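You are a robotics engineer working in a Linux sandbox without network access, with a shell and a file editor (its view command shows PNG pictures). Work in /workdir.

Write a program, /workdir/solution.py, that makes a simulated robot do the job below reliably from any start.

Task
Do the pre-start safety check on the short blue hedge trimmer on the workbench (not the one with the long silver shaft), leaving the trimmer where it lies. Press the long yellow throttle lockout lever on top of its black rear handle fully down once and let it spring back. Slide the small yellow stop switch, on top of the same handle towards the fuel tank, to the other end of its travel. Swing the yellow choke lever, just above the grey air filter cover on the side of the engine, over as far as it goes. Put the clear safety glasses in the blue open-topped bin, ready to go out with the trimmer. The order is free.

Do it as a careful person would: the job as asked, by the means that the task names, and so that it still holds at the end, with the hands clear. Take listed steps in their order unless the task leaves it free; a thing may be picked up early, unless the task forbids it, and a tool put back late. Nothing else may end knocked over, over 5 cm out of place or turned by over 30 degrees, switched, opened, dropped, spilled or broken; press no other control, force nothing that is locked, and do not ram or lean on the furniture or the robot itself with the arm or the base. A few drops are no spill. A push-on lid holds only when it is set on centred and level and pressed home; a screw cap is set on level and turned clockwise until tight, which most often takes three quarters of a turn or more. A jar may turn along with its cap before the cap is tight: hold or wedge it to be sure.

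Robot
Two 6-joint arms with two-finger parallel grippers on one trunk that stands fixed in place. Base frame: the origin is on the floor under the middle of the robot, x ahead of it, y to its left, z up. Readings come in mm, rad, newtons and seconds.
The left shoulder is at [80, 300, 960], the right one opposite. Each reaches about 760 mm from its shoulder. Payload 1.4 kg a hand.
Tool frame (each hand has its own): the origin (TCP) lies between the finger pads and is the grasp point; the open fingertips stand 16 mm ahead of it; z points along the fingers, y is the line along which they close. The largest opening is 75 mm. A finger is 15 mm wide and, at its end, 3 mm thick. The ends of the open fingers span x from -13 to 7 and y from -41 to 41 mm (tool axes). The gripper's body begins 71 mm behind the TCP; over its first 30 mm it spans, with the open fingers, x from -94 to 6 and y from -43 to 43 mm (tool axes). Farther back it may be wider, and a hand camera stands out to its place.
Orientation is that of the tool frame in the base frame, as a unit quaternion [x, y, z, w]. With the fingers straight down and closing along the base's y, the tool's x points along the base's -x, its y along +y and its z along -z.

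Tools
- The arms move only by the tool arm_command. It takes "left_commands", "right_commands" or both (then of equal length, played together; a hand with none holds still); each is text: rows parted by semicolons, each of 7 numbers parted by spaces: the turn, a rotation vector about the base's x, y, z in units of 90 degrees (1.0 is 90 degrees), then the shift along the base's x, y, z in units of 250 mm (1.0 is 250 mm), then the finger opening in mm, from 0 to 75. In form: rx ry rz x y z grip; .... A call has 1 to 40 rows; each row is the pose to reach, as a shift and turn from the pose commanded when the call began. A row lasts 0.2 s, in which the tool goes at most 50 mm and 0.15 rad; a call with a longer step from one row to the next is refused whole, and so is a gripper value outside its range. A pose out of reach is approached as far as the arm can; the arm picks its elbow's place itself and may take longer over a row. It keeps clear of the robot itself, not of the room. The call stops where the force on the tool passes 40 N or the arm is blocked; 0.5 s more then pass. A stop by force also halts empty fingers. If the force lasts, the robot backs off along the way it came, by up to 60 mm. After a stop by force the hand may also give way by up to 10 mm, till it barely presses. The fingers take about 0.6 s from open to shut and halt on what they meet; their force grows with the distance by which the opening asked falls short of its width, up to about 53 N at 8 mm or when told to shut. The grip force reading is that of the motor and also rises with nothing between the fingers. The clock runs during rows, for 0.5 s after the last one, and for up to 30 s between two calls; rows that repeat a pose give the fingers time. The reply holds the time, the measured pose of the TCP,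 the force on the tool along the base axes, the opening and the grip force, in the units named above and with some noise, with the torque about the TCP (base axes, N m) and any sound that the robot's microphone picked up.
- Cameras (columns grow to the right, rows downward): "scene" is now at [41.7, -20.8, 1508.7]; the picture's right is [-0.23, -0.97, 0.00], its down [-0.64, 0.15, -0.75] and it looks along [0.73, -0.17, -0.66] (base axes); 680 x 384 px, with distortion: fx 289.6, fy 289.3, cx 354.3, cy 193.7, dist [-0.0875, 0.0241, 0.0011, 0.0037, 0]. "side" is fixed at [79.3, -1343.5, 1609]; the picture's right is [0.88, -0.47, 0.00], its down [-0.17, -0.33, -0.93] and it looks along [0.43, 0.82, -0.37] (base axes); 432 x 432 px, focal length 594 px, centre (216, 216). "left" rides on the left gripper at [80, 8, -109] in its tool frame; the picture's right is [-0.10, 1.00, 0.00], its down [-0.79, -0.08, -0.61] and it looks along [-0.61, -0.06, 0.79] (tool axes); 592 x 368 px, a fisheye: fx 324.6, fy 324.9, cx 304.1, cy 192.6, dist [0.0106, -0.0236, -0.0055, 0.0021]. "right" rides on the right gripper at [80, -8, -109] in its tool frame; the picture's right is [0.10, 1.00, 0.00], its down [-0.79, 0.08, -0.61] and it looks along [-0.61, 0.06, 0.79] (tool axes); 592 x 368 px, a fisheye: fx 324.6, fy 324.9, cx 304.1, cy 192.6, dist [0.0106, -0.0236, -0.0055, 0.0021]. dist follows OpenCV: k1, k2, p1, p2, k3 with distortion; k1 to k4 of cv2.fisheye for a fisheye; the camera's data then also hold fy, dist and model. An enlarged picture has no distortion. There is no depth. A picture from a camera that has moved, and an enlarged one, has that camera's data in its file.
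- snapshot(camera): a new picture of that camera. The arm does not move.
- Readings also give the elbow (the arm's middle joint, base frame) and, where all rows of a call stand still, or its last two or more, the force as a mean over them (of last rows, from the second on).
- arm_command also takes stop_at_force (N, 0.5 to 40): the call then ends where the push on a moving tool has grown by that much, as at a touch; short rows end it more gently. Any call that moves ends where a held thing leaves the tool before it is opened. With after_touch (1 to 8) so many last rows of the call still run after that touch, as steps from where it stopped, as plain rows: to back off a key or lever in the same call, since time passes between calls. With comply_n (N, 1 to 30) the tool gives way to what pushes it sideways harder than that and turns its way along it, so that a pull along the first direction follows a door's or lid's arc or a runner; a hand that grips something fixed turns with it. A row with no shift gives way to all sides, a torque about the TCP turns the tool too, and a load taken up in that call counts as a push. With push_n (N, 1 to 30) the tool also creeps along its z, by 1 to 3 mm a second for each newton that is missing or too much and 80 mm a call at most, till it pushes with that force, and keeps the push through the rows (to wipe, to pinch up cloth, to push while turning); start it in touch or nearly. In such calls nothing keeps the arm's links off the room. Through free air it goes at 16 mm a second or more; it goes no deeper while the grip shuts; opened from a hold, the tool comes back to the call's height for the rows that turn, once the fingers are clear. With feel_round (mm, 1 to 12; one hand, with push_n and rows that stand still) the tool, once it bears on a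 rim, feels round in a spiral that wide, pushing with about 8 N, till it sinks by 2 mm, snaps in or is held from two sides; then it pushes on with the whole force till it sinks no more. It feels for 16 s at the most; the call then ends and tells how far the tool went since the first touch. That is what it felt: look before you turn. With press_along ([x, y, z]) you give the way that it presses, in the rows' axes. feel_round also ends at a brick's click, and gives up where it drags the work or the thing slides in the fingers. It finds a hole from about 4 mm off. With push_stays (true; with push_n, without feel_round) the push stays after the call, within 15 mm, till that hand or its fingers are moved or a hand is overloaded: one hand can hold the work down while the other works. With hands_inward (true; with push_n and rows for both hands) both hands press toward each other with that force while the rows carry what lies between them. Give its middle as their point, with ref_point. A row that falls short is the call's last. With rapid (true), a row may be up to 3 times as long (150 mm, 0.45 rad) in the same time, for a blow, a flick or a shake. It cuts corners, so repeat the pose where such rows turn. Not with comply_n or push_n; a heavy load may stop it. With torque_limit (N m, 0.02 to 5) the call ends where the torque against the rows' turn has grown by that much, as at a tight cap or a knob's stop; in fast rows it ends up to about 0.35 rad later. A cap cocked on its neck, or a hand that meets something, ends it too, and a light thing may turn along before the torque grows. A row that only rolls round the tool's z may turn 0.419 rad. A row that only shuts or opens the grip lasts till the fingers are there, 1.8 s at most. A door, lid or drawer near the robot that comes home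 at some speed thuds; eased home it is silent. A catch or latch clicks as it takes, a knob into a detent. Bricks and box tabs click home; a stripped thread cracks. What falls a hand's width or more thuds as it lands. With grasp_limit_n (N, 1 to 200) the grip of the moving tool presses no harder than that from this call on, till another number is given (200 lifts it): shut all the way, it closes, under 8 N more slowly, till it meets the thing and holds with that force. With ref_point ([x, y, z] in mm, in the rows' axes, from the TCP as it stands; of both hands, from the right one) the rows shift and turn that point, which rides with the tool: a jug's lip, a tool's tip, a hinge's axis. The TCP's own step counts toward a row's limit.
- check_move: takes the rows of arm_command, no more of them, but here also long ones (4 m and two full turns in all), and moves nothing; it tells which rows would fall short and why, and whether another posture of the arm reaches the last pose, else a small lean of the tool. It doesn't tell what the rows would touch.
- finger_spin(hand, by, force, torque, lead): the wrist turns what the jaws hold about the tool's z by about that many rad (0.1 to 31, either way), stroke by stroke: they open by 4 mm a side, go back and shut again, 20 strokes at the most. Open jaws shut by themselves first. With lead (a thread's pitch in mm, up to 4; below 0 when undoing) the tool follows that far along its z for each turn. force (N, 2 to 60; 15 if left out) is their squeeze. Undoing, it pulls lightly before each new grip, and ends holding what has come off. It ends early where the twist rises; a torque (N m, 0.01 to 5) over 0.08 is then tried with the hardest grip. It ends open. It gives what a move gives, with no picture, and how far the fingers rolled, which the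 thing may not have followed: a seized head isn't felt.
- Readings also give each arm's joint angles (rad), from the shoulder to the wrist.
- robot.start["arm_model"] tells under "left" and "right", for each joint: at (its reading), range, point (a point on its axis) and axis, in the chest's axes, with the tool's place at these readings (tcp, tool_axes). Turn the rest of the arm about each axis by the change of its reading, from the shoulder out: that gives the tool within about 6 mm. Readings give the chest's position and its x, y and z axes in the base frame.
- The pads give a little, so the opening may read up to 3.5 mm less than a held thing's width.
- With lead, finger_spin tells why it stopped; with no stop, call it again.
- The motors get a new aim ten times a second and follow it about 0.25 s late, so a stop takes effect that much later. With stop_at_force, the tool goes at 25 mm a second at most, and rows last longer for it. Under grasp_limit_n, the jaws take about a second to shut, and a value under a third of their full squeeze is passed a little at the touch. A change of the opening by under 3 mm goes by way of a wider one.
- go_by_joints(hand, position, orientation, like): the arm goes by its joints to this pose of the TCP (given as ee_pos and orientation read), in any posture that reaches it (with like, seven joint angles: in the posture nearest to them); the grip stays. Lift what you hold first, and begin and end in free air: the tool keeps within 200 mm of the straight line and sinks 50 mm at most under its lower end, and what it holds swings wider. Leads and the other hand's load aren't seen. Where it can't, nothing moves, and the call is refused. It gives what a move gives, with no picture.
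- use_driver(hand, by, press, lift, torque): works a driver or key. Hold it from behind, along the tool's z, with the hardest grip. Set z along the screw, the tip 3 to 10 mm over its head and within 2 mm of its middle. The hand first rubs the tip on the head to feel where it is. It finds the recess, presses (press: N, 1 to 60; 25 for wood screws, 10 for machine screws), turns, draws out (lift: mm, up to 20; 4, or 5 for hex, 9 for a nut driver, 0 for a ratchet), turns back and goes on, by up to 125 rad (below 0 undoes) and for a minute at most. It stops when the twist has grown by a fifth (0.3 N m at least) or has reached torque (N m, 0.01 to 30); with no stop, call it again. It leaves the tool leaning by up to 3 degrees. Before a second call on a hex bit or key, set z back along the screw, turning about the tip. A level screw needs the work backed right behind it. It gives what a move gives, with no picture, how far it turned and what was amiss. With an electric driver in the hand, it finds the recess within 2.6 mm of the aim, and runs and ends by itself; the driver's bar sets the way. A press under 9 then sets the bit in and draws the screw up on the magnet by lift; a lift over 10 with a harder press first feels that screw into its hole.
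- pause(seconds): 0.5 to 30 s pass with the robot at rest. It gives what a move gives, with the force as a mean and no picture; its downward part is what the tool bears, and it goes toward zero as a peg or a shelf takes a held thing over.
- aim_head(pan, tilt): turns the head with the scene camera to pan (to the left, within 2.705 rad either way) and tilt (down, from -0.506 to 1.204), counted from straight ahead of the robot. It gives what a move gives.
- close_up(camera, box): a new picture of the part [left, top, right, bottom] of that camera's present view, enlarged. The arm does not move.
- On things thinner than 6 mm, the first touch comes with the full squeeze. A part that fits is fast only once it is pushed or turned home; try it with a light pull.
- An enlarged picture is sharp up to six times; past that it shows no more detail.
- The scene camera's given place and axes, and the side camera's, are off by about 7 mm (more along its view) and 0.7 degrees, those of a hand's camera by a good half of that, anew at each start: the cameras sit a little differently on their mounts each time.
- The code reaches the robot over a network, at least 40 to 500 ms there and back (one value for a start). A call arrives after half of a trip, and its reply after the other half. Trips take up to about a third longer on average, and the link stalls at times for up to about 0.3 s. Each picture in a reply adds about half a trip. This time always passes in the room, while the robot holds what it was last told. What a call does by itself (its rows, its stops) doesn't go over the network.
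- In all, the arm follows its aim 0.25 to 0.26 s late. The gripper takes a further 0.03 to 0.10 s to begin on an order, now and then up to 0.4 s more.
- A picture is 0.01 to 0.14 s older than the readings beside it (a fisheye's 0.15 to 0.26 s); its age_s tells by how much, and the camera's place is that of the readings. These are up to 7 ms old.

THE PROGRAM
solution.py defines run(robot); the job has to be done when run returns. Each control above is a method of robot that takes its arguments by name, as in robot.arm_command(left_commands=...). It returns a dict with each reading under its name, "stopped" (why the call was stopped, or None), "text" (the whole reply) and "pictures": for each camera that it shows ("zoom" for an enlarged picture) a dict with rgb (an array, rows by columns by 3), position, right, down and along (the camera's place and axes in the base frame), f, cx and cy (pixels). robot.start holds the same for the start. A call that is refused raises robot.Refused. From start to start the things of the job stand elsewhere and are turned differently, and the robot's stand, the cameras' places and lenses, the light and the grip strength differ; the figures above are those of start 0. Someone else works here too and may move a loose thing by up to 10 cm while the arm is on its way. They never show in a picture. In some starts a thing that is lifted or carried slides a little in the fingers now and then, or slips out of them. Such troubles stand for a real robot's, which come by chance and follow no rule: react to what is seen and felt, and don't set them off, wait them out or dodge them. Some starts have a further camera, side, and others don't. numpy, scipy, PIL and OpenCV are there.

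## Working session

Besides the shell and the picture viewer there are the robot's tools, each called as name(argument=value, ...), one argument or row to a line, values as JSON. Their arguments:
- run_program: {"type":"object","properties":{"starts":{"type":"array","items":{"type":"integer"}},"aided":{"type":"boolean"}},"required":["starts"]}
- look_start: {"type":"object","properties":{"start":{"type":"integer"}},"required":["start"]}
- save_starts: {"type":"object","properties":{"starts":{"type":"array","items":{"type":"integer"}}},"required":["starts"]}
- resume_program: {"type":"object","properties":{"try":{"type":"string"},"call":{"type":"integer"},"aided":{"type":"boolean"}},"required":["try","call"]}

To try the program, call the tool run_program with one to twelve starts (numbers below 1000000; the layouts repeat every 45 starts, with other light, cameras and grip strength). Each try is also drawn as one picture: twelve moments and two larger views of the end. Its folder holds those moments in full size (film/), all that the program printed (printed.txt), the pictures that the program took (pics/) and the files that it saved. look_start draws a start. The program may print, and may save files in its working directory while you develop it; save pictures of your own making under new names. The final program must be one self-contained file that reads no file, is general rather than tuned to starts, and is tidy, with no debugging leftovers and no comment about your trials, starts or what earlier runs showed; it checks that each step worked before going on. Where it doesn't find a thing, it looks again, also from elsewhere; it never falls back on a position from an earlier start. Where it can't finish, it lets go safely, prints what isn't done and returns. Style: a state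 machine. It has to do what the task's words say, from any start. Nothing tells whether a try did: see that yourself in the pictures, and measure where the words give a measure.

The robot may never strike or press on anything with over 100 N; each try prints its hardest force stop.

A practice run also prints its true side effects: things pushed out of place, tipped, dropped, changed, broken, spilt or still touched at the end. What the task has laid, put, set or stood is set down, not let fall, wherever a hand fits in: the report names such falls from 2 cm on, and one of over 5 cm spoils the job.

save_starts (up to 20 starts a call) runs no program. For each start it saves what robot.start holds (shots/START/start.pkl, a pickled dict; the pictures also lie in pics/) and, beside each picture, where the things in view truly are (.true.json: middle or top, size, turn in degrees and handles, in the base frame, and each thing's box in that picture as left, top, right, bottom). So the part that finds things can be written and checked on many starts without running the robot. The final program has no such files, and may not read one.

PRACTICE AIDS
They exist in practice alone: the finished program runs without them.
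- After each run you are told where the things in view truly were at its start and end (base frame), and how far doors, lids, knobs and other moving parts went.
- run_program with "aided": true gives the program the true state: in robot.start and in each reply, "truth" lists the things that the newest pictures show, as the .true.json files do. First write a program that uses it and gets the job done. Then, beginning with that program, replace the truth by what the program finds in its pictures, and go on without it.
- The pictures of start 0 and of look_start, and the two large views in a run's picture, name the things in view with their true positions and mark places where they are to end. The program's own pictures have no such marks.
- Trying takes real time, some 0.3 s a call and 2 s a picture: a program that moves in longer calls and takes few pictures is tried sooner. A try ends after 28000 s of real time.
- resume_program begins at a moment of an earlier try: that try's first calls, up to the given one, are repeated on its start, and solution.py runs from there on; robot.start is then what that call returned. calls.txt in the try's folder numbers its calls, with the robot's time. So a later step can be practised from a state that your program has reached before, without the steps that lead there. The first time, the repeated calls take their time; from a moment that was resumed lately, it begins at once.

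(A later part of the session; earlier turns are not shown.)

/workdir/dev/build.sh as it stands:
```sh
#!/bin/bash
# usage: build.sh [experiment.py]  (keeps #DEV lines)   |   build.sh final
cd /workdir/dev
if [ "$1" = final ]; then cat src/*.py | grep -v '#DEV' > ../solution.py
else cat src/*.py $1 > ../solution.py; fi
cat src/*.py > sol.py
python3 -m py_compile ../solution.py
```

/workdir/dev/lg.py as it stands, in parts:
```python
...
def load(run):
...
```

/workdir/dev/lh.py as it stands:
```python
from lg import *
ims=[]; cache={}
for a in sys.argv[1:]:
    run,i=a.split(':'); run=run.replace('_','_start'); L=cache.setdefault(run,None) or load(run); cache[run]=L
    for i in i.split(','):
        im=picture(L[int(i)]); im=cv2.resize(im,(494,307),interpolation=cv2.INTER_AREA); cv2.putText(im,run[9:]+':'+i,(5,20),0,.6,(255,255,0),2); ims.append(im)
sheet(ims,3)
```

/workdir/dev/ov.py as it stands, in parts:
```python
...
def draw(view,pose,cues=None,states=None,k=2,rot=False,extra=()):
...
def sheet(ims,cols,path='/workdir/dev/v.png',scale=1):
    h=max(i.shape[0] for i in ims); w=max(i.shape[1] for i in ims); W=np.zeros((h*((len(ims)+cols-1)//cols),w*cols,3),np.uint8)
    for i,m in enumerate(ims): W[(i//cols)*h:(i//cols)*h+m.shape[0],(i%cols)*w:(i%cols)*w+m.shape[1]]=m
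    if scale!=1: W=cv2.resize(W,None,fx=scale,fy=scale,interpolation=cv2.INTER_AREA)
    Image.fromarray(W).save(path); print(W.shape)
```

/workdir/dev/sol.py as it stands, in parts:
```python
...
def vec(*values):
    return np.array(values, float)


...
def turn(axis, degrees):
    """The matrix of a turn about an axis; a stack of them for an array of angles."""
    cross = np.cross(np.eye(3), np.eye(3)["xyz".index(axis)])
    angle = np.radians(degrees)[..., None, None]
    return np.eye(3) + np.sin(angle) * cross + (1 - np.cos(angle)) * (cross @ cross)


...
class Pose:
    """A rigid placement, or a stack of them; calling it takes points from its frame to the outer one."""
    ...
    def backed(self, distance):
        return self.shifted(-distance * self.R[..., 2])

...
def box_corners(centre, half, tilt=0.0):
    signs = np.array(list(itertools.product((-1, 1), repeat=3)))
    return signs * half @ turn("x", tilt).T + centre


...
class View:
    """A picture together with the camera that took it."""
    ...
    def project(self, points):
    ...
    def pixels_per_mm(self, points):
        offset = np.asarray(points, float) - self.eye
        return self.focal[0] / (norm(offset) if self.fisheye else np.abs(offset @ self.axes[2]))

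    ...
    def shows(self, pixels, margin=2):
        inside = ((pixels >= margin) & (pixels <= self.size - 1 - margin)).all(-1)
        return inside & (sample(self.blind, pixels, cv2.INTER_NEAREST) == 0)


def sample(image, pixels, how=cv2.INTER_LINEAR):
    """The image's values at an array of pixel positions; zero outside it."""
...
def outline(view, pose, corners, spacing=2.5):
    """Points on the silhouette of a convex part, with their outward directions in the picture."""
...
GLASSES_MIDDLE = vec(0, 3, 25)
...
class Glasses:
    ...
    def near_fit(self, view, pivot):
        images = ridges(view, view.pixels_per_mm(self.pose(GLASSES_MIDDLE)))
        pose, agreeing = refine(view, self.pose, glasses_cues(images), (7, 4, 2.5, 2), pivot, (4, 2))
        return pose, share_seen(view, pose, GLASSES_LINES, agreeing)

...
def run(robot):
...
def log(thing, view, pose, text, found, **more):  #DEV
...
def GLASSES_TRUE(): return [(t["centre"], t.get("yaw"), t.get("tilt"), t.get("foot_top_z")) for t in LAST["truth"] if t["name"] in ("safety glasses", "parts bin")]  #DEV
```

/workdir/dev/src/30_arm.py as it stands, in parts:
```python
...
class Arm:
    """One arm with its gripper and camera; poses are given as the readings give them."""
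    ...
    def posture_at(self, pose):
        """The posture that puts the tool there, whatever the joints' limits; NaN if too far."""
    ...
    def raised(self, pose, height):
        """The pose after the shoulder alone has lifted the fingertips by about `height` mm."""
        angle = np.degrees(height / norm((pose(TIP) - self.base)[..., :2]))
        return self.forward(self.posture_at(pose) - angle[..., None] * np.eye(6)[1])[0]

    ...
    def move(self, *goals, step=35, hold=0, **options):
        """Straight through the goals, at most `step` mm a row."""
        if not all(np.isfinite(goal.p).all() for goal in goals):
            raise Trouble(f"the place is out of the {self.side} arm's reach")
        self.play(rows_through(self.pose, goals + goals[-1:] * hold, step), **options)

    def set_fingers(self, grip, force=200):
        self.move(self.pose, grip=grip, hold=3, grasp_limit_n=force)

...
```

```bash
cd /workdir; for s in 114 118; do grep -v 'travel\|switch\|choke' runs/033_start$s/notes.txt | sed 's/ q=None//; s/\.0\([],]\)/\1/g; s/, (\[7.*$//' | cut -c1-170; echo; done
```

```text
 L0 t 110/114 [683 119 925] 0 -0.0 -0.0 0.0
TASK glasses 1
 L1 b 0.95/0.84 [ 717 -470  920] -15
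 L2 g 0.95 rest 0 [ 494 -112  919] -98
 L3 g 0.97 up [ 0.01 -0.01  1.  ] [ 493 -112  920] -98
shift right [ 1.6 -2.1  3. ]
direct 60 345
plan 0 60 16 x=46 dip=80 fwd=33 lean=20 q=[17, 20, 88, 50, 8, 80] -> fall=32 low=3 tilt=57 roll=-10 clear=2 q=[-14, 61, 29, 21, 15, -5]
 L4 g 0.99 j=9/3 tip=[ 54 -36  85] gap=24
 L5 g 0.90 j=4/1 tip=[ 42 -16  46] gap=24
 L6 g 0.80 j=2/0 tip=[39 -4 19] gap=24
gap 4.0
  load 4.0 [([496, -107, 1003], -97, 28, [962, 1044])
 L7 g held 0.83/0.75 j=4/4 tip=[43 -7 15] gap=4
 L8 b 0.87/0.83 j=12/3 tip=[-146    9  138] gap=4
  load 4.0 [([550, -393, 1037], -25, 34, [977, 1096])
 L9 g held 0.98/0.94 j=2/2 tip=[42 -7 16] gap=4
replan 42 x=45 dip=84 fwd=32 lean=0 -> fall=30 low=2 tilt=59 roll=-8 clear=2 q=[-15, 61, 28, 23, 12, -5]
  load 4.3 [([709, -487, 1107], -83, 70, [1031, 1183])
 L10 g held 0.83/0.78 j=4/1 tip=[45 -7 19] gap=4
 L11 b watch 0.93/0.90 d=3 False [ 719 -470  920] -14
 L12 b 0.76/0.00 LOST j=0/0 tip=[ 11 -59 228] gap=4
  load 4.3 [([720, -492, 1062], -79, 67, [986, 1137])
 L13 b watch 0.92/0.84 d=2 False [ 719 -470  920] -15
 L14 b 0.83/0.40 LOST j=6/1 tip=[ 22 -57 169] gap=4
  load 4.3 [([724, -492, 1004], -73, 61, [929, 1078])
 L15 b watch 0.91/0.92 d=4 False [ 720 -472  920] -15
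 L16 b 0.99/0.00 LOST j=20/0 tip=[ 49 -49 123] gap=4
release [  0.6  -0.6 -11.1] 4.1 [ 9.2 -2.8  5.3]
[([729, -495, 977], -72, 60, [902, 1051])
gap 0.0
 L17 b 0.77/1.00 j=9/1 tip=[-109    2  179] gap=75
  pale 3923 0.6
[([733, -503, 944], -84, 90, [920, 969])

 L0 t 102/106 [736 190 918] -0 -0.0 -0.0 0.0
TASK glasses 1
 L1 b 0.98/0.72 [ 726 -388  917] 157
 L2 g 0.89 rest 0 [ 565 -125  916] -116
 L3 g 0.93 up [ 0.   -0.01  1.  ] [ 565 -126  916] -116
shift right [ 1.5  1.7 -2.5]
direct 54 58
plan 0 54 16 x=46 dip=80 fwd=33 lean=20 q=[16, 32, 71, 59, 14, 97] -> fall=30 low=4 tilt=52 roll=-8 clear=2 q=[-10, 59, 30, 29, 14, -1]
 L4 g 0.96 j=16/3 tip=[ 58 -34  72] gap=24
 L5 g 0.97 j=2/1 tip=[ 41 -18  51] gap=24
 L6 g 0.83 j=3/0 tip=[38 -4 15] gap=24
 L7 g 0.86 j=1/0 tip=[41 -6 16] gap=24
gap 3.8
  load 3.8 [([564, -121, 1003], -114, 26, [960, 1046])
 L8 g held 0.92/0.85 j=2/3 tip=[42 -8 19] gap=4
 L9 b 0.84/0.69 j=9/5 tip=[141  42 144] gap=4
  load 3.8 [([559, -333, 1046], -43, 27, [995, 1097])
 L10 g held 0.93/0.91 j=2/1 tip=[43 -7 20] gap=4
replan 28 x=45 dip=83 fwd=33 lean=0 -> fall=25 low=2 tilt=50 roll=-0 clear=3 q=[-10, 59, 31, 28, 13, 8]
  load 3.5 [([711, -413, 1092], -73, 56, [1022, 1163])
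 L11 g held 0.75/0.67 j=2/4 tip=[41 -9 19] gap=4
 L12 b watch 0.98/0.77 d=1 False [ 724 -386  920] 157
 L13 b 0.79/0.50 j=13/2 tip=[-14  65 195] gap=4
replan 27 x=43 dip=80 fwd=31 lean=0 -> fall=23 low=2 tilt=43 roll=-1 clear=3 q=[-11, 58, 30, 32, 9, 7]
  load 3.5 [([707, -411, 1063], -67, 51, [994, 1132])
 L14 g held 0.92/0.91 j=0/0 tip=[42 -8 20] gap=4
 L15 b watch 0.97/0.75 d=2 False [ 724 -387  920] 157
 L16 b 0.88/0.80 j=15/2 tip=[-11  66 162] gap=4
replan 34 x=43 dip=79 fwd=31 lean=0 -> fall=27 low=6 tilt=46 roll=1 clear=2 q=[-11, 58, 30, 29, 7, 7]
  load 3.4 [([723, -408, 1009], -62, 47, [943, 1075])
 L17 b watch 0.98/0.76 d=3 False [ 724 -387  920] 157
 L18 b 0.99/0.27 LOST j=5/1 tip=[-26  50 109] gap=3
release [-2.4  2.3  0.4] 3.2 [-12.3   2.6  -2.3]
[([726, -409, 971], -60, 43, [907, 1034])
  !! None ['right hand out of reach, approached as far as the arm can: row 1 (row 1: the arm is stretched; short by 11.0 mm and 0.0 rad)']
gap 3.2
  !! stopped in row 8 (right hand): the force on the tool passed its limit at 40 N (the readings are from after the stop); the commanded pose is now the measured one ['ri
TROUBLE the right arm was stopped: stopped in row 8 (right hand): the force on the tool passed its limit at 40 N (the readings are from after the stop); the commanded pos
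release [ 1.2  0.9 -9.7] 3.2 [-10.2  -3.4   0. ]
[([557, -114, 977], -110, 48, [908, 1046])
gap 0.0
 L19 t 101/106 [736 190 918] -0 -0.0 -0.0 0.0
TASK glasses 2
 L20 b 0.98/0.86 [ 724 -386  917] 160
 L21 g 0.84 rest 0 [ 581 -120  914] -135
 L22 g 0.90 up [0. 0. 1.] [ 579 -120  916] -135
direct 85 45
staged 67 x=-48 dip=66 fwd=34 lean=0 -> fall=30 low=8 tilt=37 roll=14 clear=2 q=[-10, 60, 30, 27, -11, 9]
stage [ 596. -233.  945.] -105 [  2.  41.  58.  60. -31. -70.]
plan 0 67 3 x=1 dip=54 fwd=5 lean=0 q=[18, 40, 60, 47, -15, -22] -> fall=63 low=50 tilt=23 roll=-8 clear=2 q=[-11, 56, 30, 39, 10, -4]
 L23 g 0.88 j=13/2 tip=[ 39 -16  61] gap=24
 L24 g 0.82 j=2/1 tip=[ 18 -17  43] gap=24
 L25 g 0.76 j=3/0 tip=[ -5 -17  21] gap=24
 L26 g 0.75 j=1/1 tip=[ -3 -19  17] gap=24
gap 3.8
  load 3.8 [([577, -112, 992], -135, 6, [964, 1021])
 L27 g held 0.60/0.51 LOST j=3/4 tip=[ -6 -20  17] gap=4
release [ 0.2  0.4 -5.4] 3.9 [-5.5  0.4 -1. ]
[([593, -219, 944], -103, 7, [919, 969])
gap 0.0
 L28 t 106/110 [737 191 918] -0 -0.0 -0.0 0.0
TASK glasses 3
 L29 b 0.98/0.85 [ 724 -386  917] 160
 L30 g 0.86 rest 0 [ 595 -225  916] -105
 L31 g 0.93 up [ 0. -0.  1.] [ 594 -225  916] -105
direct 58 58
plan 0 58 14 x=-48 dip=66 fwd=34 lean=10 q=[14, 47, 48, 54, -5, -27] -> fall=29 low=4 tilt=42 roll=24 clear=2 q=[-10, 61, 29, 25, -18, 17]
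 L32 g 0.94 j=13/4 tip=[-22 -35  66] gap=24
 L33 g 0.93 j=2/1 tip=[-37 -12  46] gap=24
   err [ 1.4 -1.5 -2.6]
   err [ 0.2 -0.  -0.5]
 L34 g 0.97 j=3/0 tip=[-39 -15  48] gap=24
   err [-1.   1.7  1.6]
 L35 g 0.91 j=1/1 tip=[-37 -17  42] gap=24
 L36 g 0.87 j=3/1 tip=[-49  -1  18] gap=24
gap 3.5
  load 3.5 [([594, -221, 994], -104, 14, [965, 1023])
 L37 g held 0.87/0.79 j=3/2 tip=[-50  -5  21] gap=4
 L38 b 0.77/0.84 j=6/6 tip=[143  34 144] gap=3
  load 3.4 [([539, -398, 1050], -144, 18, [1010, 1091])
 L39 g held 0.97/0.82 j=5/8 tip=[-53  -1  22] gap=3
replan 28 x=-53 dip=74 fwd=40 lean=0 -> fall=25 low=2 tilt=42 roll=10 clear=3 q=[-5, 60, 30, 23, -5, 9]
  load 3.4 [([720, -369, 1090], -132, 54, [1019, 1162])
 L40 g held 0.90/0.88 j=1/1 tip=[-53  -1  22] gap=3
 L41 b watch 1.00/0.91 d=4 False [ 718 -382  920] 161
 L42 b 0.51/0.27 LOST j=18/1 tip=[  9 -51 212] gap=3
  load 3.4 [([731, -369, 1055], -133, 52, [985, 1125])
 L43 g held 0.93/0.89 j=1/1 tip=[-54   0  22] gap=3
 L44 b watch 0.99/0.88 d=4 False [ 718 -382  920] 161
 L45 b 0.75/0.53 j=15/2 tip=[-16 -43 174] gap=3
replan 28 x=-53 dip=73 fwd=41 lean=0 -> fall=24 low=2 tilt=42 roll=9 clear=3 q=[-6, 59, 30, 25, -8, 8]
  load 3.4 [([729, -368, 1007], -135, 46, [939, 1075])
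 L46 b watch 0.99/0.88 d=4 False [ 718 -382  920] 161
 L47 b 0.99/0.37 LOST j=10/2 tip=[-16 -48 116] gap=3
release [-2.9 -1.  -8.7] 3.4 [-13.    1.5  -1.5]
[([733, -368, 972], -137, 42, [907, 1037])
  !! None ['right hand out of reach, approached as far as the arm can: row 1 (row 1: the arm is stretched; short by 0.0 mm and 0.052 rad)']
gap 0.0
 L48 b 0.85/1.00 j=17/1 tip=[114   9 188] gap=75
  pale 3535 0.6
[([754, -360, 945], -124, 0, [924, 967])
```

```bash
cd /workdir; for s in 126 134; do grep -v 'switch\|choke\| t 1\|^ L[0-9]* b .*\] ' runs/033_start$s/notes.txt | sed 's/ q=None//; s/\.0\([],]\)/\1/g; s/, (\[7.*$//' | cut -c1-170 | head -64; echo; done
```

```text
  travel left 11 [211. 356.]
  travel right 11 [211. 369.]
TASK glasses 1
 L2 g 0.86 rest 0 [553  13 918] 103
 L3 g 0.88 up [ 0.01 -0.    1.  ] [554  13 916] 103
  travel right 17 [221. 366. 430. 336.]
shift right [-1.3 -0.2  6.9]
direct 223 81
staged 80 x=-41 dip=44 fwd=26 lean=0 -> fall=12 low=2 tilt=20 roll=14 clear=5 q=[4, 64, 31, 19, 31, 28]
stage [ 626. -174.  945.] -62 [23. 46. 57. 50. 52. 82.]
plan 0 80 26 x=2 dip=36 fwd=9 lean=20 q=[22, 57, 38, 54, -50, -76] -> fall=25 low=13 tilt=30 roll=-22 clear=1 q=[6, 67, 28, 17, 48, -6]
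  travel right 30 [ 47.   2.   4. 109.]
 L4 g 0.49 LOST j=34/12 tip=[-27  -3  33] gap=24
TROUBLE the glasses could not be recognised from the hand
  travel right 30 [ 68.  30.  30. 111.]
TASK glasses 2
 L7 g 0.85 rest 0 [535   6 920] 121
 L8 g 0.92 up [ 0.   -0.01  1.  ] [536   6 919] 121
direct 100 50
staged 89 x=-48 dip=66 fwd=34 lean=0 -> fall=26 low=0 tilt=47 roll=10 clear=12 q=[6, 62, 36, 10, 38, 21]
stage [ 625. -171.  944.] -44 [24. 43. 60. 52. 46. 82.]
plan 0 89 21 x=-28 dip=45 fwd=-7 lean=20 q=[21, 52, 44, 56, -45, -80] -> fall=74 low=64 tilt=18 roll=16 clear=1 q=[1, 56, 30, 37, 12, 26]
  travel right 31 [58. 35. 15. 73.]
 L9 g 0.83 j=12/2 tip=[-71   4  53] gap=24
 L10 g 0.67 j=14/8 tip=[-56 -13  37] gap=24
   err [ 1.6 -0.9 -5.1]
   err [-1.5  2.9  4.2]
   err [ 0.5 -0.9 -2.8]
 L11 g 0.83 j=18/8 tip=[-26 -11  40] gap=24
   err [-0.8  0.   1.4]
 L12 g 0.63 j=5/3 tip=[-44  -7  42] gap=24
 L13 g 0.47 LOST j=2/2 tip=[-23 -23  22] gap=24
TROUBLE the glasses could not be recognised from the hand
  travel right 33 [ 89.  39.  40. 100.]
TASK glasses 3
 L16 g 0.85 rest 0 [535   7 920] 122
 L17 g 0.89 up [0.01 0.   1.  ] [535   7 919] 122
direct 399 50
staged 90 x=-47 dip=71 fwd=34 lean=0 -> fall=27 low=0 tilt=50 roll=10 clear=14 q=[6, 61, 33, 16, 35, 22]
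stage [ 625. -171.  945.] -43 [24. 42. 62. 49. 46. 81.]
plan 0 90 23 x=-28 dip=45 fwd=-7 lean=20 q=[21, 54, 41, 59, -46, -81] -> fall=27 low=15 tilt=36 roll=-24 clear=-7 q=[10, 68, 27, 23, 61, 0]
  travel right 33 [58. 32. 15. 93.]
 L18 g 0.85 j=12/4 tip=[-71   9  54] gap=24
 L19 g 0.73 j=5/1 tip=[-43 -15  51] gap=24
   err [-1.4 -2.8 13.9]
TROUBLE the hand could not be lined up with the glasses
  travel right 33 [79. 35. 28. 98.]
TASK glasses 4
 L22 g 0.45 rest 0 LOST [852 -26 916] -16
 L23 g 0.47 rest 90 LOST [862 -93 943] -3
 L24 g 0.45 rest -90 LOST [ 877 -171  944] 0
 L25 g 0.55 rest 180 [923 -37 953] 178
 L26 g 0.55 up [-0.01  1.   -0.06] LOST [885 -87 937] 172
 L27 g 0.49 rest 0 LOST [ 708 -270  923] -149
 L28 g 0.51 rest 90 [1002 -458  944] 149
 L29 g 0.48 up [-0.02  0.02  1.  ] LOST [1018 -403  919] -22
 L30 g 0.52 rest -90 [874  -8 949] 173
 L31 g 0.58 up [ 0.01  1.   -0.06] LOST [875 -87 947] 173
 L32 g 0.38 rest 180 LOST [1024   63  964] -130
 L33 g 0.38 rest 0 LOST [ 676 -292  922] -148
 L34 g 0.33 rest 90 LOST [ 707 -256  936] 27
 L35 g 0.34 rest -90 LOST [ 741 -322  952] 35
 L36 g 0.34 rest 180 LOST [ 741 -317  961] -160
 L37 g 0.43 rest 0 LOST [848 -25 917] -18

  travel left 11 [211. 346.]
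  travel right 11 [211. 336.]
TASK glasses 1
 L2 g 0.78 rest 0 [ 711 -201  914] -169
 L3 g 0.79 up [ 0.01 -0.01  1.  ] [ 712 -202  913] -169
  travel right 17 [216. 340. 415. 330.]
shift right [ 4.   0.6 -4.1]
direct 501 2
staged 10000 
TROUBLE there is no way to take the glasses to the bin
  travel right 17 [211. 346. 412. 330.]
TASK glasses 2
 L6 g 0.79 rest 0 [ 711 -201  915] -169
 L7 g 0.77 up [ 0.01 -0.01  1.  ] [ 711 -202  914] -169
direct 500 13
staged 124 x=-39 dip=58 fwd=28 lean=0 -> fall=31 low=12 tilt=33 roll=20 clear=1 q=[-9, 61, 27, 32, -32, 5]
stage [ 574. -523.  944.] 131 [-16.  35.  77.  19.  26.  21.]
plan 0 124 15 x=-2 dip=36 fwd=9 lean=10 q=[8, 55, 45, 27, -9, 7] -> fall=66 low=46 tilt=56 roll=43 clear=1 q=[-7, 54, 27, 54, 1, 76]
  travel right 23 [51. 20. 12. -7.]
 L8 g 0.68 j=15/3 tip=[ 55 -26  66] gap=23
 L9 g 0.57 j=8/4 tip=[ 12 -11  36] gap=23
 L10 g 0.74 j=9/3 tip=[ 20 -19  46] gap=23
   err [-2.3 -0.5  0.8]
 L11 g 0.59 j=17/13 tip=[  4 -26  46] gap=23
   err [ 2.3  0.1 -2.6]
   err [ 0.6 -0.  -2.1]
 L12 g 0.73 j=18/8 tip=[15 -2 32] gap=23
   err [-1.   1.8  1. ]
 L13 g 0.47 LOST j=11/13 tip=[  9 -29  39] gap=23
TROUBLE the glasses could not be recognised from the hand
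  travel right 24 [67. 39. 37. 20.]
TASK glasses 3
 L16 g 0.90 rest 0 [ 708 -198  913] 179
 L17 g 0.89 up [ 0.01 -0.01  1.  ] [ 708 -198  912] 179
direct 454 31
staged 79 x=-48 dip=66 fwd=34 lean=0 -> fall=25 low=8 tilt=30 roll=9 clear=2 q=[-6, 59, 28, 34, -19, -2]
stage [ 557. -511.  944.] 149 [-18.  26.  92.   9.  10.   8.]
plan 0 79 16 x=-2 dip=36 fwd=9 lean=10 q=[11, 53, 48, 24, 4, 15] -> fall=65 low=47 tilt=54 roll=42 clear=1 q=[-6, 54, 28, 54, 4, 75]
  travel right 24 [51. 20. 15. 32.]
 L18 g 0.71 j=15/3 tip=[ 57 -14  66] gap=23
 L19 g 0.50 LOST j=5/3 tip=[ 13 -22  37] gap=23
TROUBLE the glasses could not be recognised from the hand
  travel right 24 [76. 31. 48. 44.]
TASK glasses 4
 L22 g 0.89 rest 0 [ 707 -197  914] 179
 L23 g 0.89 up [ 0.01 -0.    1.  ] [ 707 -198  913] 179
direct 454 29
staged 78 x=-48 dip=61 fwd=33 lean=0 -> fall=27 low=11 tilt=27 roll=12 clear=1 q=[-6, 59, 29, 33, -22, 0]
stage [ 557. -511.  945.] 134 [-15.  30.  86.  15.  24.  20.]
plan 0 78 16 x=-2 dip=36 fwd=9 lean=10 q=[11, 53, 48, 25, 4, 15] -> fall=65 low=47 tilt=54 roll=42 clear=1 q=[-6, 54, 28, 54, 4, 75]
  travel right 24 [51. 20. 15. 33.]
 L24 g 0.71 j=14/3 tip=[ 53 -14  69] gap=23
 L25 g 0.59 j=6/2 tip=[ 17 -18  35] gap=23
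 L26 g 0.62 j=5/3 tip=[ 17 -17  40] gap=23
  !! None ['right hand out of reach, approached as far as the arm can: row 3 (row 3: the arm is stretched; short by 7.0 mm and 0.017 rad)']
  !! None ['right hand out of reach, approached as far as the arm can: row 1 (row 1: the arm is stretched; short by 7.0 mm and 0.017 rad)']
TROUBLE the hand could not be lined up with the glasses
  travel right 24 [76. 46. 57. 51.]
TASK glasses 5
 L29 g 0.85 rest 0 [ 654 -210  912] 158
 L30 g 0.89 up [ 0.01 -0.04  1.  ] [ 653 -210  912] 157
direct 300 38
staged 68 x=-48 dip=61 fwd=33 lean=0 -> fall=28 low=11 tilt=28 roll=12 clear=2 q=[-7, 59, 30, 32, -26, -1]
stage [ 556. -514.  944.] 142 [-19.  35.  72.  33.  10.  15.]
```

```bash
cd /workdir/dev; python3 lh.py 033_126:4,9,10,11,12,13 033_134:8,9,10,11,12,13
```

```text
(1228, 1482, 3)
```

View /workdir/dev/v.png

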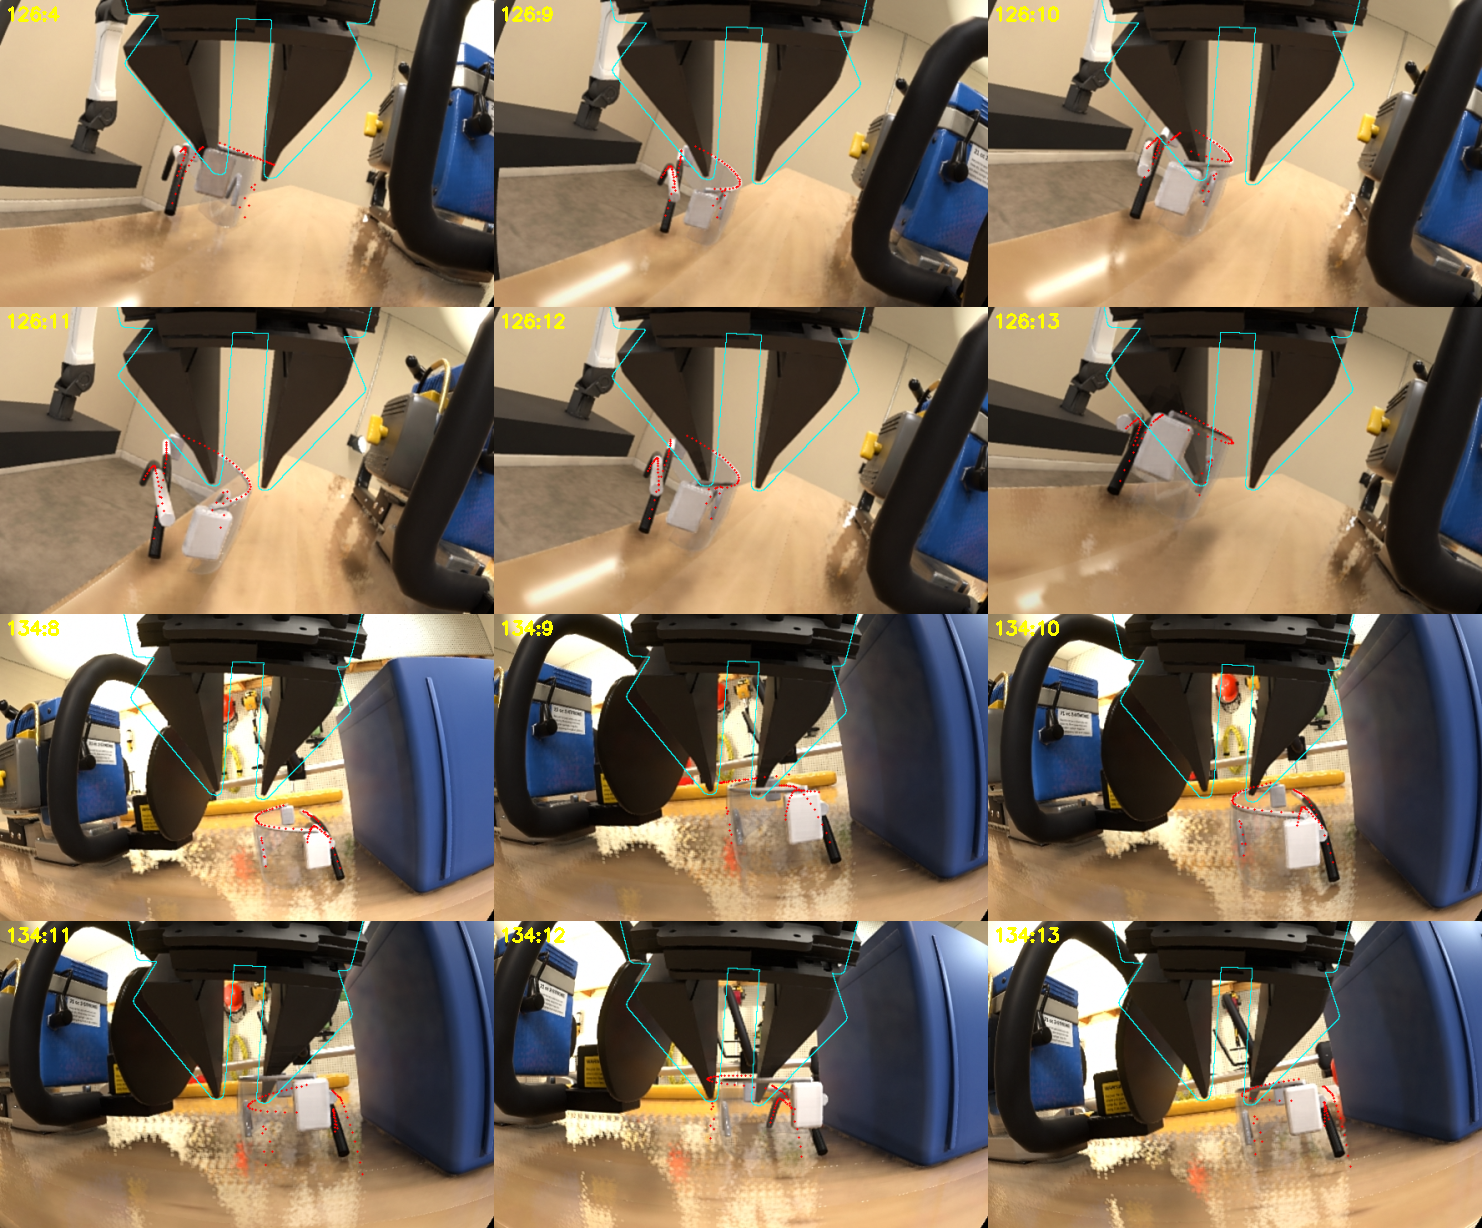

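```bash
cd /workdir/dev; cat > hb.py <<'EOF'
from lg import *
import glob
# gather near views of hinge blocks with good fits, and fit a box to the white silhouette
S=[]
for r in sorted(glob.glob('/workdir/runs/03[0-3]_*')):
    r=r.split('/')[-1]
    for i,d in enumerate(load(r)):
        if d['name']=='glasses' and d['T'] and d['found']:
            v,P=d['v'],d['P']; g=Glasses(); g.pose=P; P2,sh=g.near_fit(v,P(GLASSES_MIDDLE))
            for s in (-1,1):
                c=vec(70*s,16,31)
                if sh>.88 and v.shows(v.project(P2(c)),25) and v.pixels_per_mm(P2(c))>2: S.append((r,i,s,v,P2))
print(len(S)); pickle.dump([(r,i,s,v.__dict__,P.R,P.p) for r,i,s,v,P in S[::max(1,len(S)//60)]],open('hb.pkl','wb'))
EOF
python3 hb.py; cat > hb2.py <<'EOF'
from ov import *
import pickle,sys
from scipy.optimize import minimize
S=[]
for r,i,s,d,R,p in pickle.load(open('hb.pkl','rb')):
    v=View.__new__(View); v.__dict__.update(d); S.append((r,i,s,v,Pose(R,p),np.log(v.rgb.min(-1)+10)))
def corners(x,s): return (box_corners([0,0,0],x[3:6])@turn('z',x[6]).T+x[:3])*[s,1,1]
def score(x):
    t=0
    for r,i,s,v,P,w in S:
        pts,n=outline(v,P,corners(x,s),1.5); px=v.project(P(pts)); k=v.pixels_per_mm(P(pts))[:,None]; keep=pts[:,2]<x[2]+x[5]-1
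        t+=np.clip(sample(w,px-n*k)-sample(w,px+n*k),-.3,.4)[keep].mean()
    return -t/len(S)
x=vec(70,16,31,2,4,8,0)
o=minimize(score,x,method='Nelder-Mead',options=dict(initial_simplex=np.vstack([x,x+np.diag([1.5,2,1.5,1,1.5,1.5,10])]),maxfev=700)); x=o.x; print(x.round(1),o.fun)
ims=[]
for r,i,s,v,P,w in S[::2][:30]:
    pts,n=outline(v,P,corners(x,s),1.5); im=draw(v,P,k=2,extra=[(P(pts),(255,0,0))]); c=(v.project(P(x[:3]*[s,1,1]))*2).astype(int)
    ims.append(cv2.getRectSubPix(im,(170,170),c.astype(float).tolist())[::-1,::-1])
sheet(ims,8)
EOF
python3 hb2.py
```

```text
38
[69.4 13.2 32.   2.6  6.6  9.4 -2.7] -0.2833210825920105
(510, 1360, 3)
```

View /workdir/dev/v.png

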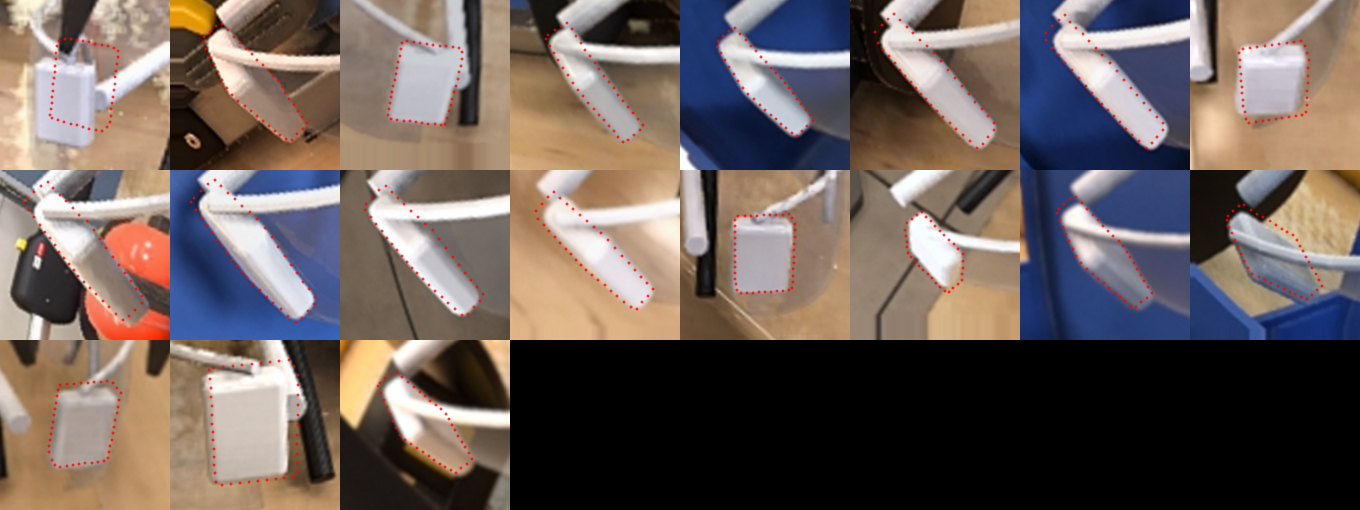

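```bash
cd /workdir; sed -n '38,56p' runs/033_start118/calls.txt | cut -c1-420; grep -n '!!' runs/033_start118/notes.txt | cut -c1-420; ls runs/033_start118/pics | grep png | tr '\n' ' ' | cut -c1-500
```

```text
38 57.1 s snapshot
39 57.2 s close_up
40 58.9 s arm_command
41 61.2 s arm_command
42 61.3 s snapshot
43 63.8 s arm_command
44 64.5 s arm_command
45 66.4 s arm_command
46 68.4 s arm_command
47 72.0 s arm_command
48 76.8 s arm_command
49 77.8 s arm_command
50 79.8 s arm_command
51 79.9 s snapshot
52 82.3 s arm_command
53 84.0 s arm_command
54 86.0 s arm_command
55 86.7 s arm_command
56 91.3 s arm_command
43:  !! None ['right hand out of reach, approached as far as the arm can: row 1 (row 1: the arm is stretched; short by 11.0 mm and 0.0 rad)']
45:  !! stopped in row 8 (right hand): the force on the tool passed its limit at 40 N (the readings are from after the stop); the commanded pose is now the measured one ['right hand out of reach, approached as far as the arm can: row 8 (row 8: the arm is stretched; short by 5.0 mm and 0.0 rad)']
117:  !! None ['right hand out of reach, approached as far as the arm can: row 1 (row 1: the arm is stretched; short by 0.0 mm and 0.052 rad)']
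000_left.png 000_right.png 000_scene.png 000_side.png 010_scene.png 011_zoom.png 012_zoom.png 013_zoom.png 014_zoom.png 017_zoom.png 019_scene.png 022_right.png 024_right.png 026_right.png 028_right.png 032_right.png 035_right.png 039_right.png 040_zoom.png 042_right.png 043_zoom.png 046_right.png 047_zoom.png 050_right.png 062_right.png 071_scene.png 072_zoom.png 073_zoom.png 074_zoom.png 075_zoom.png 078_scene.png 081_right.png 083_right.png 085_right.png 087_right.png 091_right.png 096_right.
```

```bash
cd /workdir/dev; cat > ps.py <<'EOF'
# sheet of a run's pictures by number: ps.py 033_118 46 50 ...
from ov import *
import sys,glob
ims=[]
for a in sys.argv[1:]:
    if '_' in a: run=a.replace('_','_start'); continue
    f=glob.glob(f'/workdir/runs/{run}/film/*')if a[0]=='f' else None
    f=sorted(f)[int(a[1:])] if f else glob.glob(f'/workdir/runs/{run}/pics/{int(a):03d}_*.png')[0]
    im=np.array(Image.open(f).convert('RGB')); im=im[::-1,::-1] if f.endswith(('right.png','left.png')) else im
    im=cv2.resize(im,(494,int(494*im.shape[0]/im.shape[1])),interpolation=cv2.INTER_AREA); cv2.putText(im,run[9:]+':'+a,(5,20),0,.6,(255,255,0),2); ims.append(im)
sheet(ims,3)
EOF
ls ../runs/033_start118/film; python3 ps.py 033_118 42 46 47 50 f4 f5
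```

```text
00_0s.png
01_13s.png
02_23s.png
03_45s.png
04_64s.png
05_84s.png
06_93s.png
07_112s.png
08_137s.png
09_153s.png
10_172s.png
11_202s.png
(616, 1482, 3)
```

View /workdir/dev/v.png

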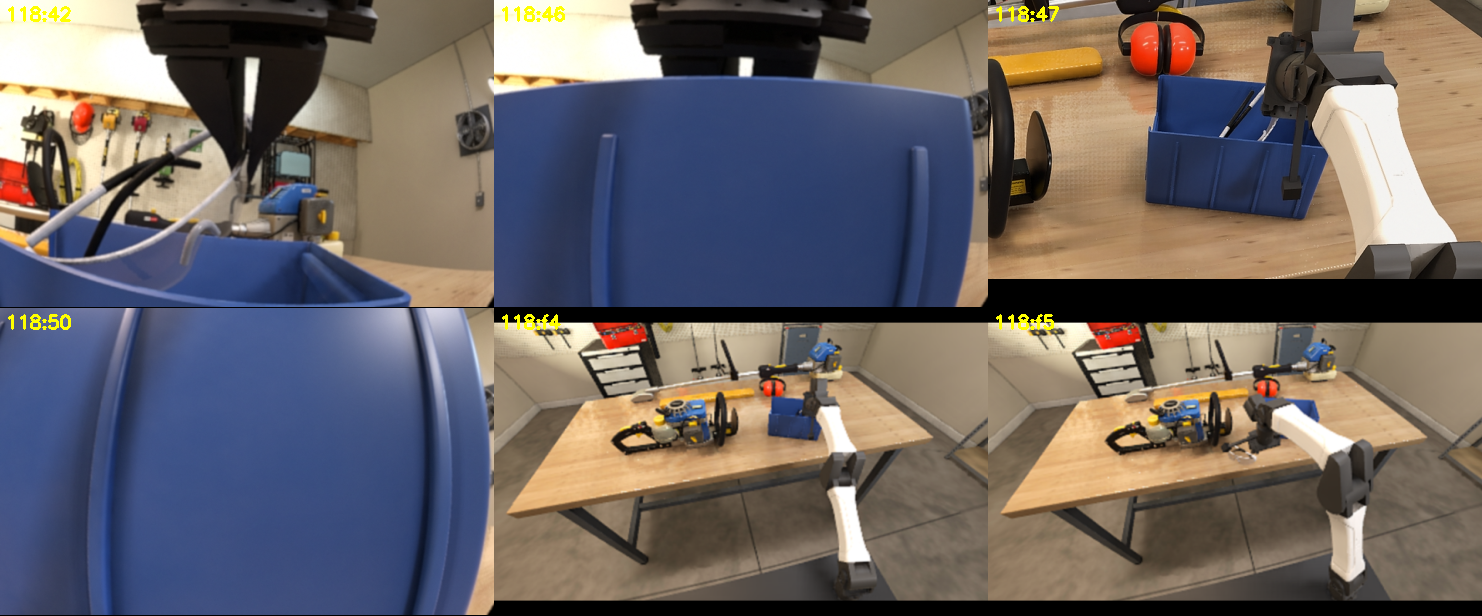

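```bash
cd /workdir/dev; grep -n -A14 'def let_go' src_031/50_job.py src_027/50_job.py | cut -c1-170 | grep -v DEV; for d in ../runs/02[4-9]_* ../runs/03[0-3]_*; do n=$(sed '/TASK lever/q' $d/notes.txt | grep -c '^release'); [ $n -gt 1 ] && echo $d $n $(sed '/TASK lever/q' $d/notes.txt | grep '^gap' | tr '\n' ' '); done
```

```text
src_031/50_job.py:376:    def let_go(self, pose):
src_031/50_job.py-377-        """Sets the glasses down there, and feels just above them that they do not hang on a finger."""
src_031/50_job.py-378-        arm = self.arm
src_031/50_job.py-379-        for way_out in (arm.raised(pose, 40), pose.backed(40), arm.raised(pose.backed(45), 10)):
src_031/50_job.py-380-            arm.move(pose, step=8)
src_031/50_job.py-382-            arm.set_fingers(RELEASE_GAP)
src_031/50_job.py-383-            arm.move(way_out, step=10)
src_031/50_job.py-384-            arm.set_fingers(0, 15)
src_031/50_job.py-386-            if arm.gap < EMPTY_GAP:
src_031/50_job.py-387-                break
src_031/50_job.py-388-        self.load, self.glasses.pose = None, None
src_031/50_job.py-389-
src_031/50_job.py-390-    def put_back(self):
../runs/031_start62 3 gap 4.1 gap 2.3 gap 14.2 gap 0.0
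../runs/031_start64 2 gap 4.3 gap 0.0 gap 4.5 gap 0.2
../runs/031_start65 2 gap 5.4 gap 0.1 gap 3.8 gap 0.1
../runs/031_start71 3 gap 4.3 gap 4.1 gap 3.6 gap 5.3
../runs/033_start118 4 gap 3.8 gap 3.2 gap 0.0 gap 3.8 gap 0.0 gap 3.5 gap 0.0sed: can't read ../runs/024_start2/notes.txt: No such file or directory
sed: can't read ../runs/029_start81/notes.txt: No such file or directory
```

```bash
cd /workdir/dev; for r in 031_start71 031_start62; do sed '/TASK lever/q' ../runs/$r/notes.txt | grep 'replan\|release\|^gap\|!!\|^\[(' | sed 's/ q=None//; s/\.0\([],]\)/\1/g; s/, (\[[67].*$//' | tail -11| cut -c1-150; sed -n '30,56p' ../runs/$r/calls.txt | awk '{printf "%s:%s:%s ",$1,$2,substr($4,1,3)}'; echo; done
cat > xr.py <<'EOF'


def run(robot):
    arm = Arm(robot, "right"); arm.camera_shift = np.zeros(3); arm.grip = 0
    def tell(s):
        r = robot.snapshot(camera="scene"); LAST["truth"] = r["truth"]; print(s, arm.gap, arm.posture_at(arm.pose).round(), GLASSES_TRUE()[:1])
    tell("start"); arm.set_fingers(GAP); tell("open")
    for back, up in WAY:
        arm.move(arm.raised(arm.pose.backed(back), up), step=10); tell("out")
    arm.set_fingers(0, 15); tell("shut")
EOF
```

```text
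replan 0 x=-31 dip=49 fwd=-23 lean=0 -> fall=-0 low=2 tilt=7 roll=-10 clear=6 q=[-21, 27, 89, 21, -6, -20]
release [-10.3   4.1 -27.7] 4.7 [-4.5  2.2  5.2]
[([575, -471, 950], 6, 9, [924, 975]), ([576, -458, 982], -84, 0, [920, 1045])]
gap 4.1
release [-13.    5.3 -31.6] 4.2 [-6.7  3.2  7. ]
[([589, -469, 950], 15, 8, [923, 977]), ([576, -458, 982], -84, 0, [920, 1045])]
gap 3.6
release [ -5.3   3.5 -16.6] 3.6 [-3.7  2.1  4.7]
[([590, -459, 952], 32, 11, [924, 980]), ([576, -458, 982], -84, 0, [920, 1045])]
gap 5.3
[([617, -489, 944], 9, 90, [920, 969]), ([575, -457, 982], -84, 0, [920, 1045])]
30:45.4:arm 31:45.5:sna 32:47.5:arm 33:47.6:sna 34:49.4:arm 35:49.4:sna 36:52.3:arm 37:52.4:sna 38:54.1:arm 39:55.3:arm 40:57.6:arm 41:59.2:arm 42:59.3:sna 43:60.8:arm 44:62.4:arm 45:64.4:arm 46:66.0:arm 47:66.1:sna 48:67.8:arm 49:69.5:arm 50:71.5:arm 51:75.1:arm 52:79.5:arm 53:79.6:sna 54:85.0:arm 55:89.1:arm 56:89.2:clo 
replan 0 x=-47 dip=53 fwd=-26 lean=0 -> fall=-0 low=2 tilt=11 roll=-7 clear=14 q=[-13, 16, 100, 21, 7, 4]
release [ -4.6  -0.1 -10.8] 4.3 [-2.1  0.2  3. ]
[([556, -412, 948], 10, 5, [925, 972]), ([542, -413, 982], -99, 0, [920, 1045])]
gap 2.3
release [-17.5   5.8 -30.3] 2.3 [-8.   2.6  3.6]
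[([579, -419, 945], 11, 0, [924, 967]), ([542, -413, 982], -99, 0, [920, 1045])]
gap 14.2
release [ -5.4   2.9 -14.9] 13.4 [-3.8  1.5  2.9]
[([584, -409, 957], 27, 13, [921, 992]), ([542, -413, 982], -99, 0, [920, 1045])]
gap 0.0
[([563, -404, 945], 24, 0, [924, 967]), ([542, -413, 982], -99, 0, [920, 1045])]
30:52.7:sna 31:54.5:arm 32:54.8:sna 33:57.2:arm 34:57.5:sna 35:59.5:arm 36:61.1:arm 37:63.3:arm 38:65.3:arm 39:65.5:sna 40:67.3:arm 41:69.2:arm 42:71.2:arm 43:73.0:arm 44:73.2:sna 45:75.0:arm 46:77.1:arm 47:79.1:arm 48:82.7:arm 49:87.3:arm 50:87.6:sna 51:92.9:arm 52:97.2:arm 53:97.5:clo 54:100.7:arm 55:100.9:sna 56:106.2:arm 
```

```bash
cd /workdir/dev; ./build.sh xr.py; printf 'GAP, WAY = 30, [(0, 24), (0, 24)]\n' >> ../solution.py
```

```text
(no output)
```

resume_program(
  try="033_start118",
  call=42,
  aided=true,
)

```text
start 118: the program ran to its end; ended at 69 s after 9 calls; force stops 0; side effects: trimmer lockout was not taken as far as it goes; trimmer choke was not taken as far as it goes; picture: runs/034_start118/film.png
truly, at the start (base frame, mm): short hedge trimmer throttle lockout lever middle [740.0, 337.0, 1046.0], turned to -0.0 degrees (shut 0.0, open 9.0); short hedge trimmer stop switch middle [740.0, 278.0, 1065.0], slid to -0.0 (shut 0.0, open 11.0); short hedge trimmer choke lever middle [678.0, 66.0, 1065.0], turned to 0.0 degrees (shut 0.0, open 45.0); safety glasses middle [566.0, -120.0, 941.0], turned -116.0 degrees; parts bin middle [727.0, -383.0, 982.0], turned 157.0 degrees; safety glasses right temple middle [586.0, -135.0, 947.0], turned to -0.0 degrees (shut 0.0, open 88.0); safety glasses left temple middle [596.0, -130.0, 947.0], turned to -0.0 degrees (shut 0.0, open 88.0); short hedge trimmer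 primer bulb middle [682.0, 125.0, 995.0], slid to -0.0 (shut 0.0, open 6.0); short hedge trimmer filter cover knob middle [636.0, 72.0, 1023.0], turned to 0.0 degrees (shut 0.0, open 90.0); short hedge trimmer throttle trigger middle [740.0, 299.0, 1012.0], turned to -0.0 degrees (shut 0.0, open 22.0); short hedge trimmer air filter cover middle [651.0, 72.0, 1024.0], turned to 0.0 degrees (shut 0.0, open 100.0); short hedge trimmer fuel cap middle [740.0, 197.0, 1062.0], turned -90.0 degrees; short hedge trimmer starter handle middle [695.0, 162.0, 1123.0], slid to -0.0 (shut 0.0, open 450.0); short hedge trimmer middle [742.0, 153.0, 1024.0], turned -90.0 degrees
truly, at the end (base frame, mm): short hedge trimmer throttle lockout lever middle [740.0, 337.0, 1046.0], turned to -0.0 degrees (shut 0.0, open 9.0); short hedge trimmer stop switch middle [740.0, 278.0, 1065.0], slid to -0.0 (shut 0.0, open 11.0); short hedge trimmer choke lever middle [678.0, 66.0, 1065.0], turned to 0.0 degrees (shut 0.0, open 45.0); safety glasses middle [730.0, -405.0, 945.0], turned -91.0 degrees; parts bin middle [727.0, -383.0, 982.0], turned 157.0 degrees; safety glasses right temple middle [754.0, -410.0, 951.0], turned to 0.0 degrees (shut 0.0, open 88.0); safety glasses left temple middle [761.0, -401.0, 951.0], turned to -0.0 degrees (shut 0.0, open 88.0); ear defenders middle [1107.0, -441.0, 961.0], turned -104.0 degrees; ear defender cup middle [1085.0, -361.0, 961.0], turned to -0.0 degrees (shut 0.0, open 55.0); short hedge trimmer spark plug boot middle [705.0, -3.0, 1036.0], turned to -0.0 degrees (shut 0.0, open 38.0)
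truly, parts that move: short hedge trimmer throttle lockout lever turns from 0 (shut) to 9 (open) degrees: -0 at the start, -0 to -0 on the way, -0 at the end; short hedge trimmer stop switch slides from 0 (shut) to 11 (open) mm: -0 at the start, -0 to -0 on the way, -0 at the end; short hedge trimmer choke lever turns from 0 (shut) to 45 (open) degrees: 0 at the start, 0 to 0 on the way, 0 at the end; safety glasses right temple turns from 0 (shut) to 88 (open) degrees: -0 at the start, -0 to 0.1 on the way, 0 at the end; safety glasses left temple turns from 0 (shut) to 88 (open) degrees: -0 at the start, -0 to 0.1 on the way, -0 at the end; short hedge trimmer primer bulb slides from 0 (shut) to 6 (open) mm: -0 at the start, -0 to -0 on the way, -0 at the end; short hedge trimmer filter cover knob turns from 0 (shut) to 90 (open) degrees: 0 at the start, 0 to 0 on the way, 0 at the end; short hedge trimmer throttle trigger turns from 0 (shut) to 22 (open) degrees: -0 at the start, -0 to -0 on the way, -0 at the end
start 3.4 [-11.  60.  28.  29.   8.   7.] [([726.0, -409.0, 971.0], -60.0, 43, [907.0, 1034.0])]
open 30.7 [-11.  60.  28.  29.   8.   7.] [([730.0, -405.0, 945.0], -91.0, 0, [924.0, 967.0])]
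out 30.7 [-11.  59.  28.  30.   8.   7.] [([730.0, -405.0, 945.0], -91.0, 0, [924.0, 967.0])]
out 30.7 [-11.  56.  29.  29.   8.   7.] [([730.0, -405.0, 945.0], -91.0, 0, [924.0, 967.0])]
shut 0.4 [-11.  56.  30.  29.   7.   7.] [([730.0, -405.0, 945.0], -91.0, 0, [924.0, 967.0])]
```

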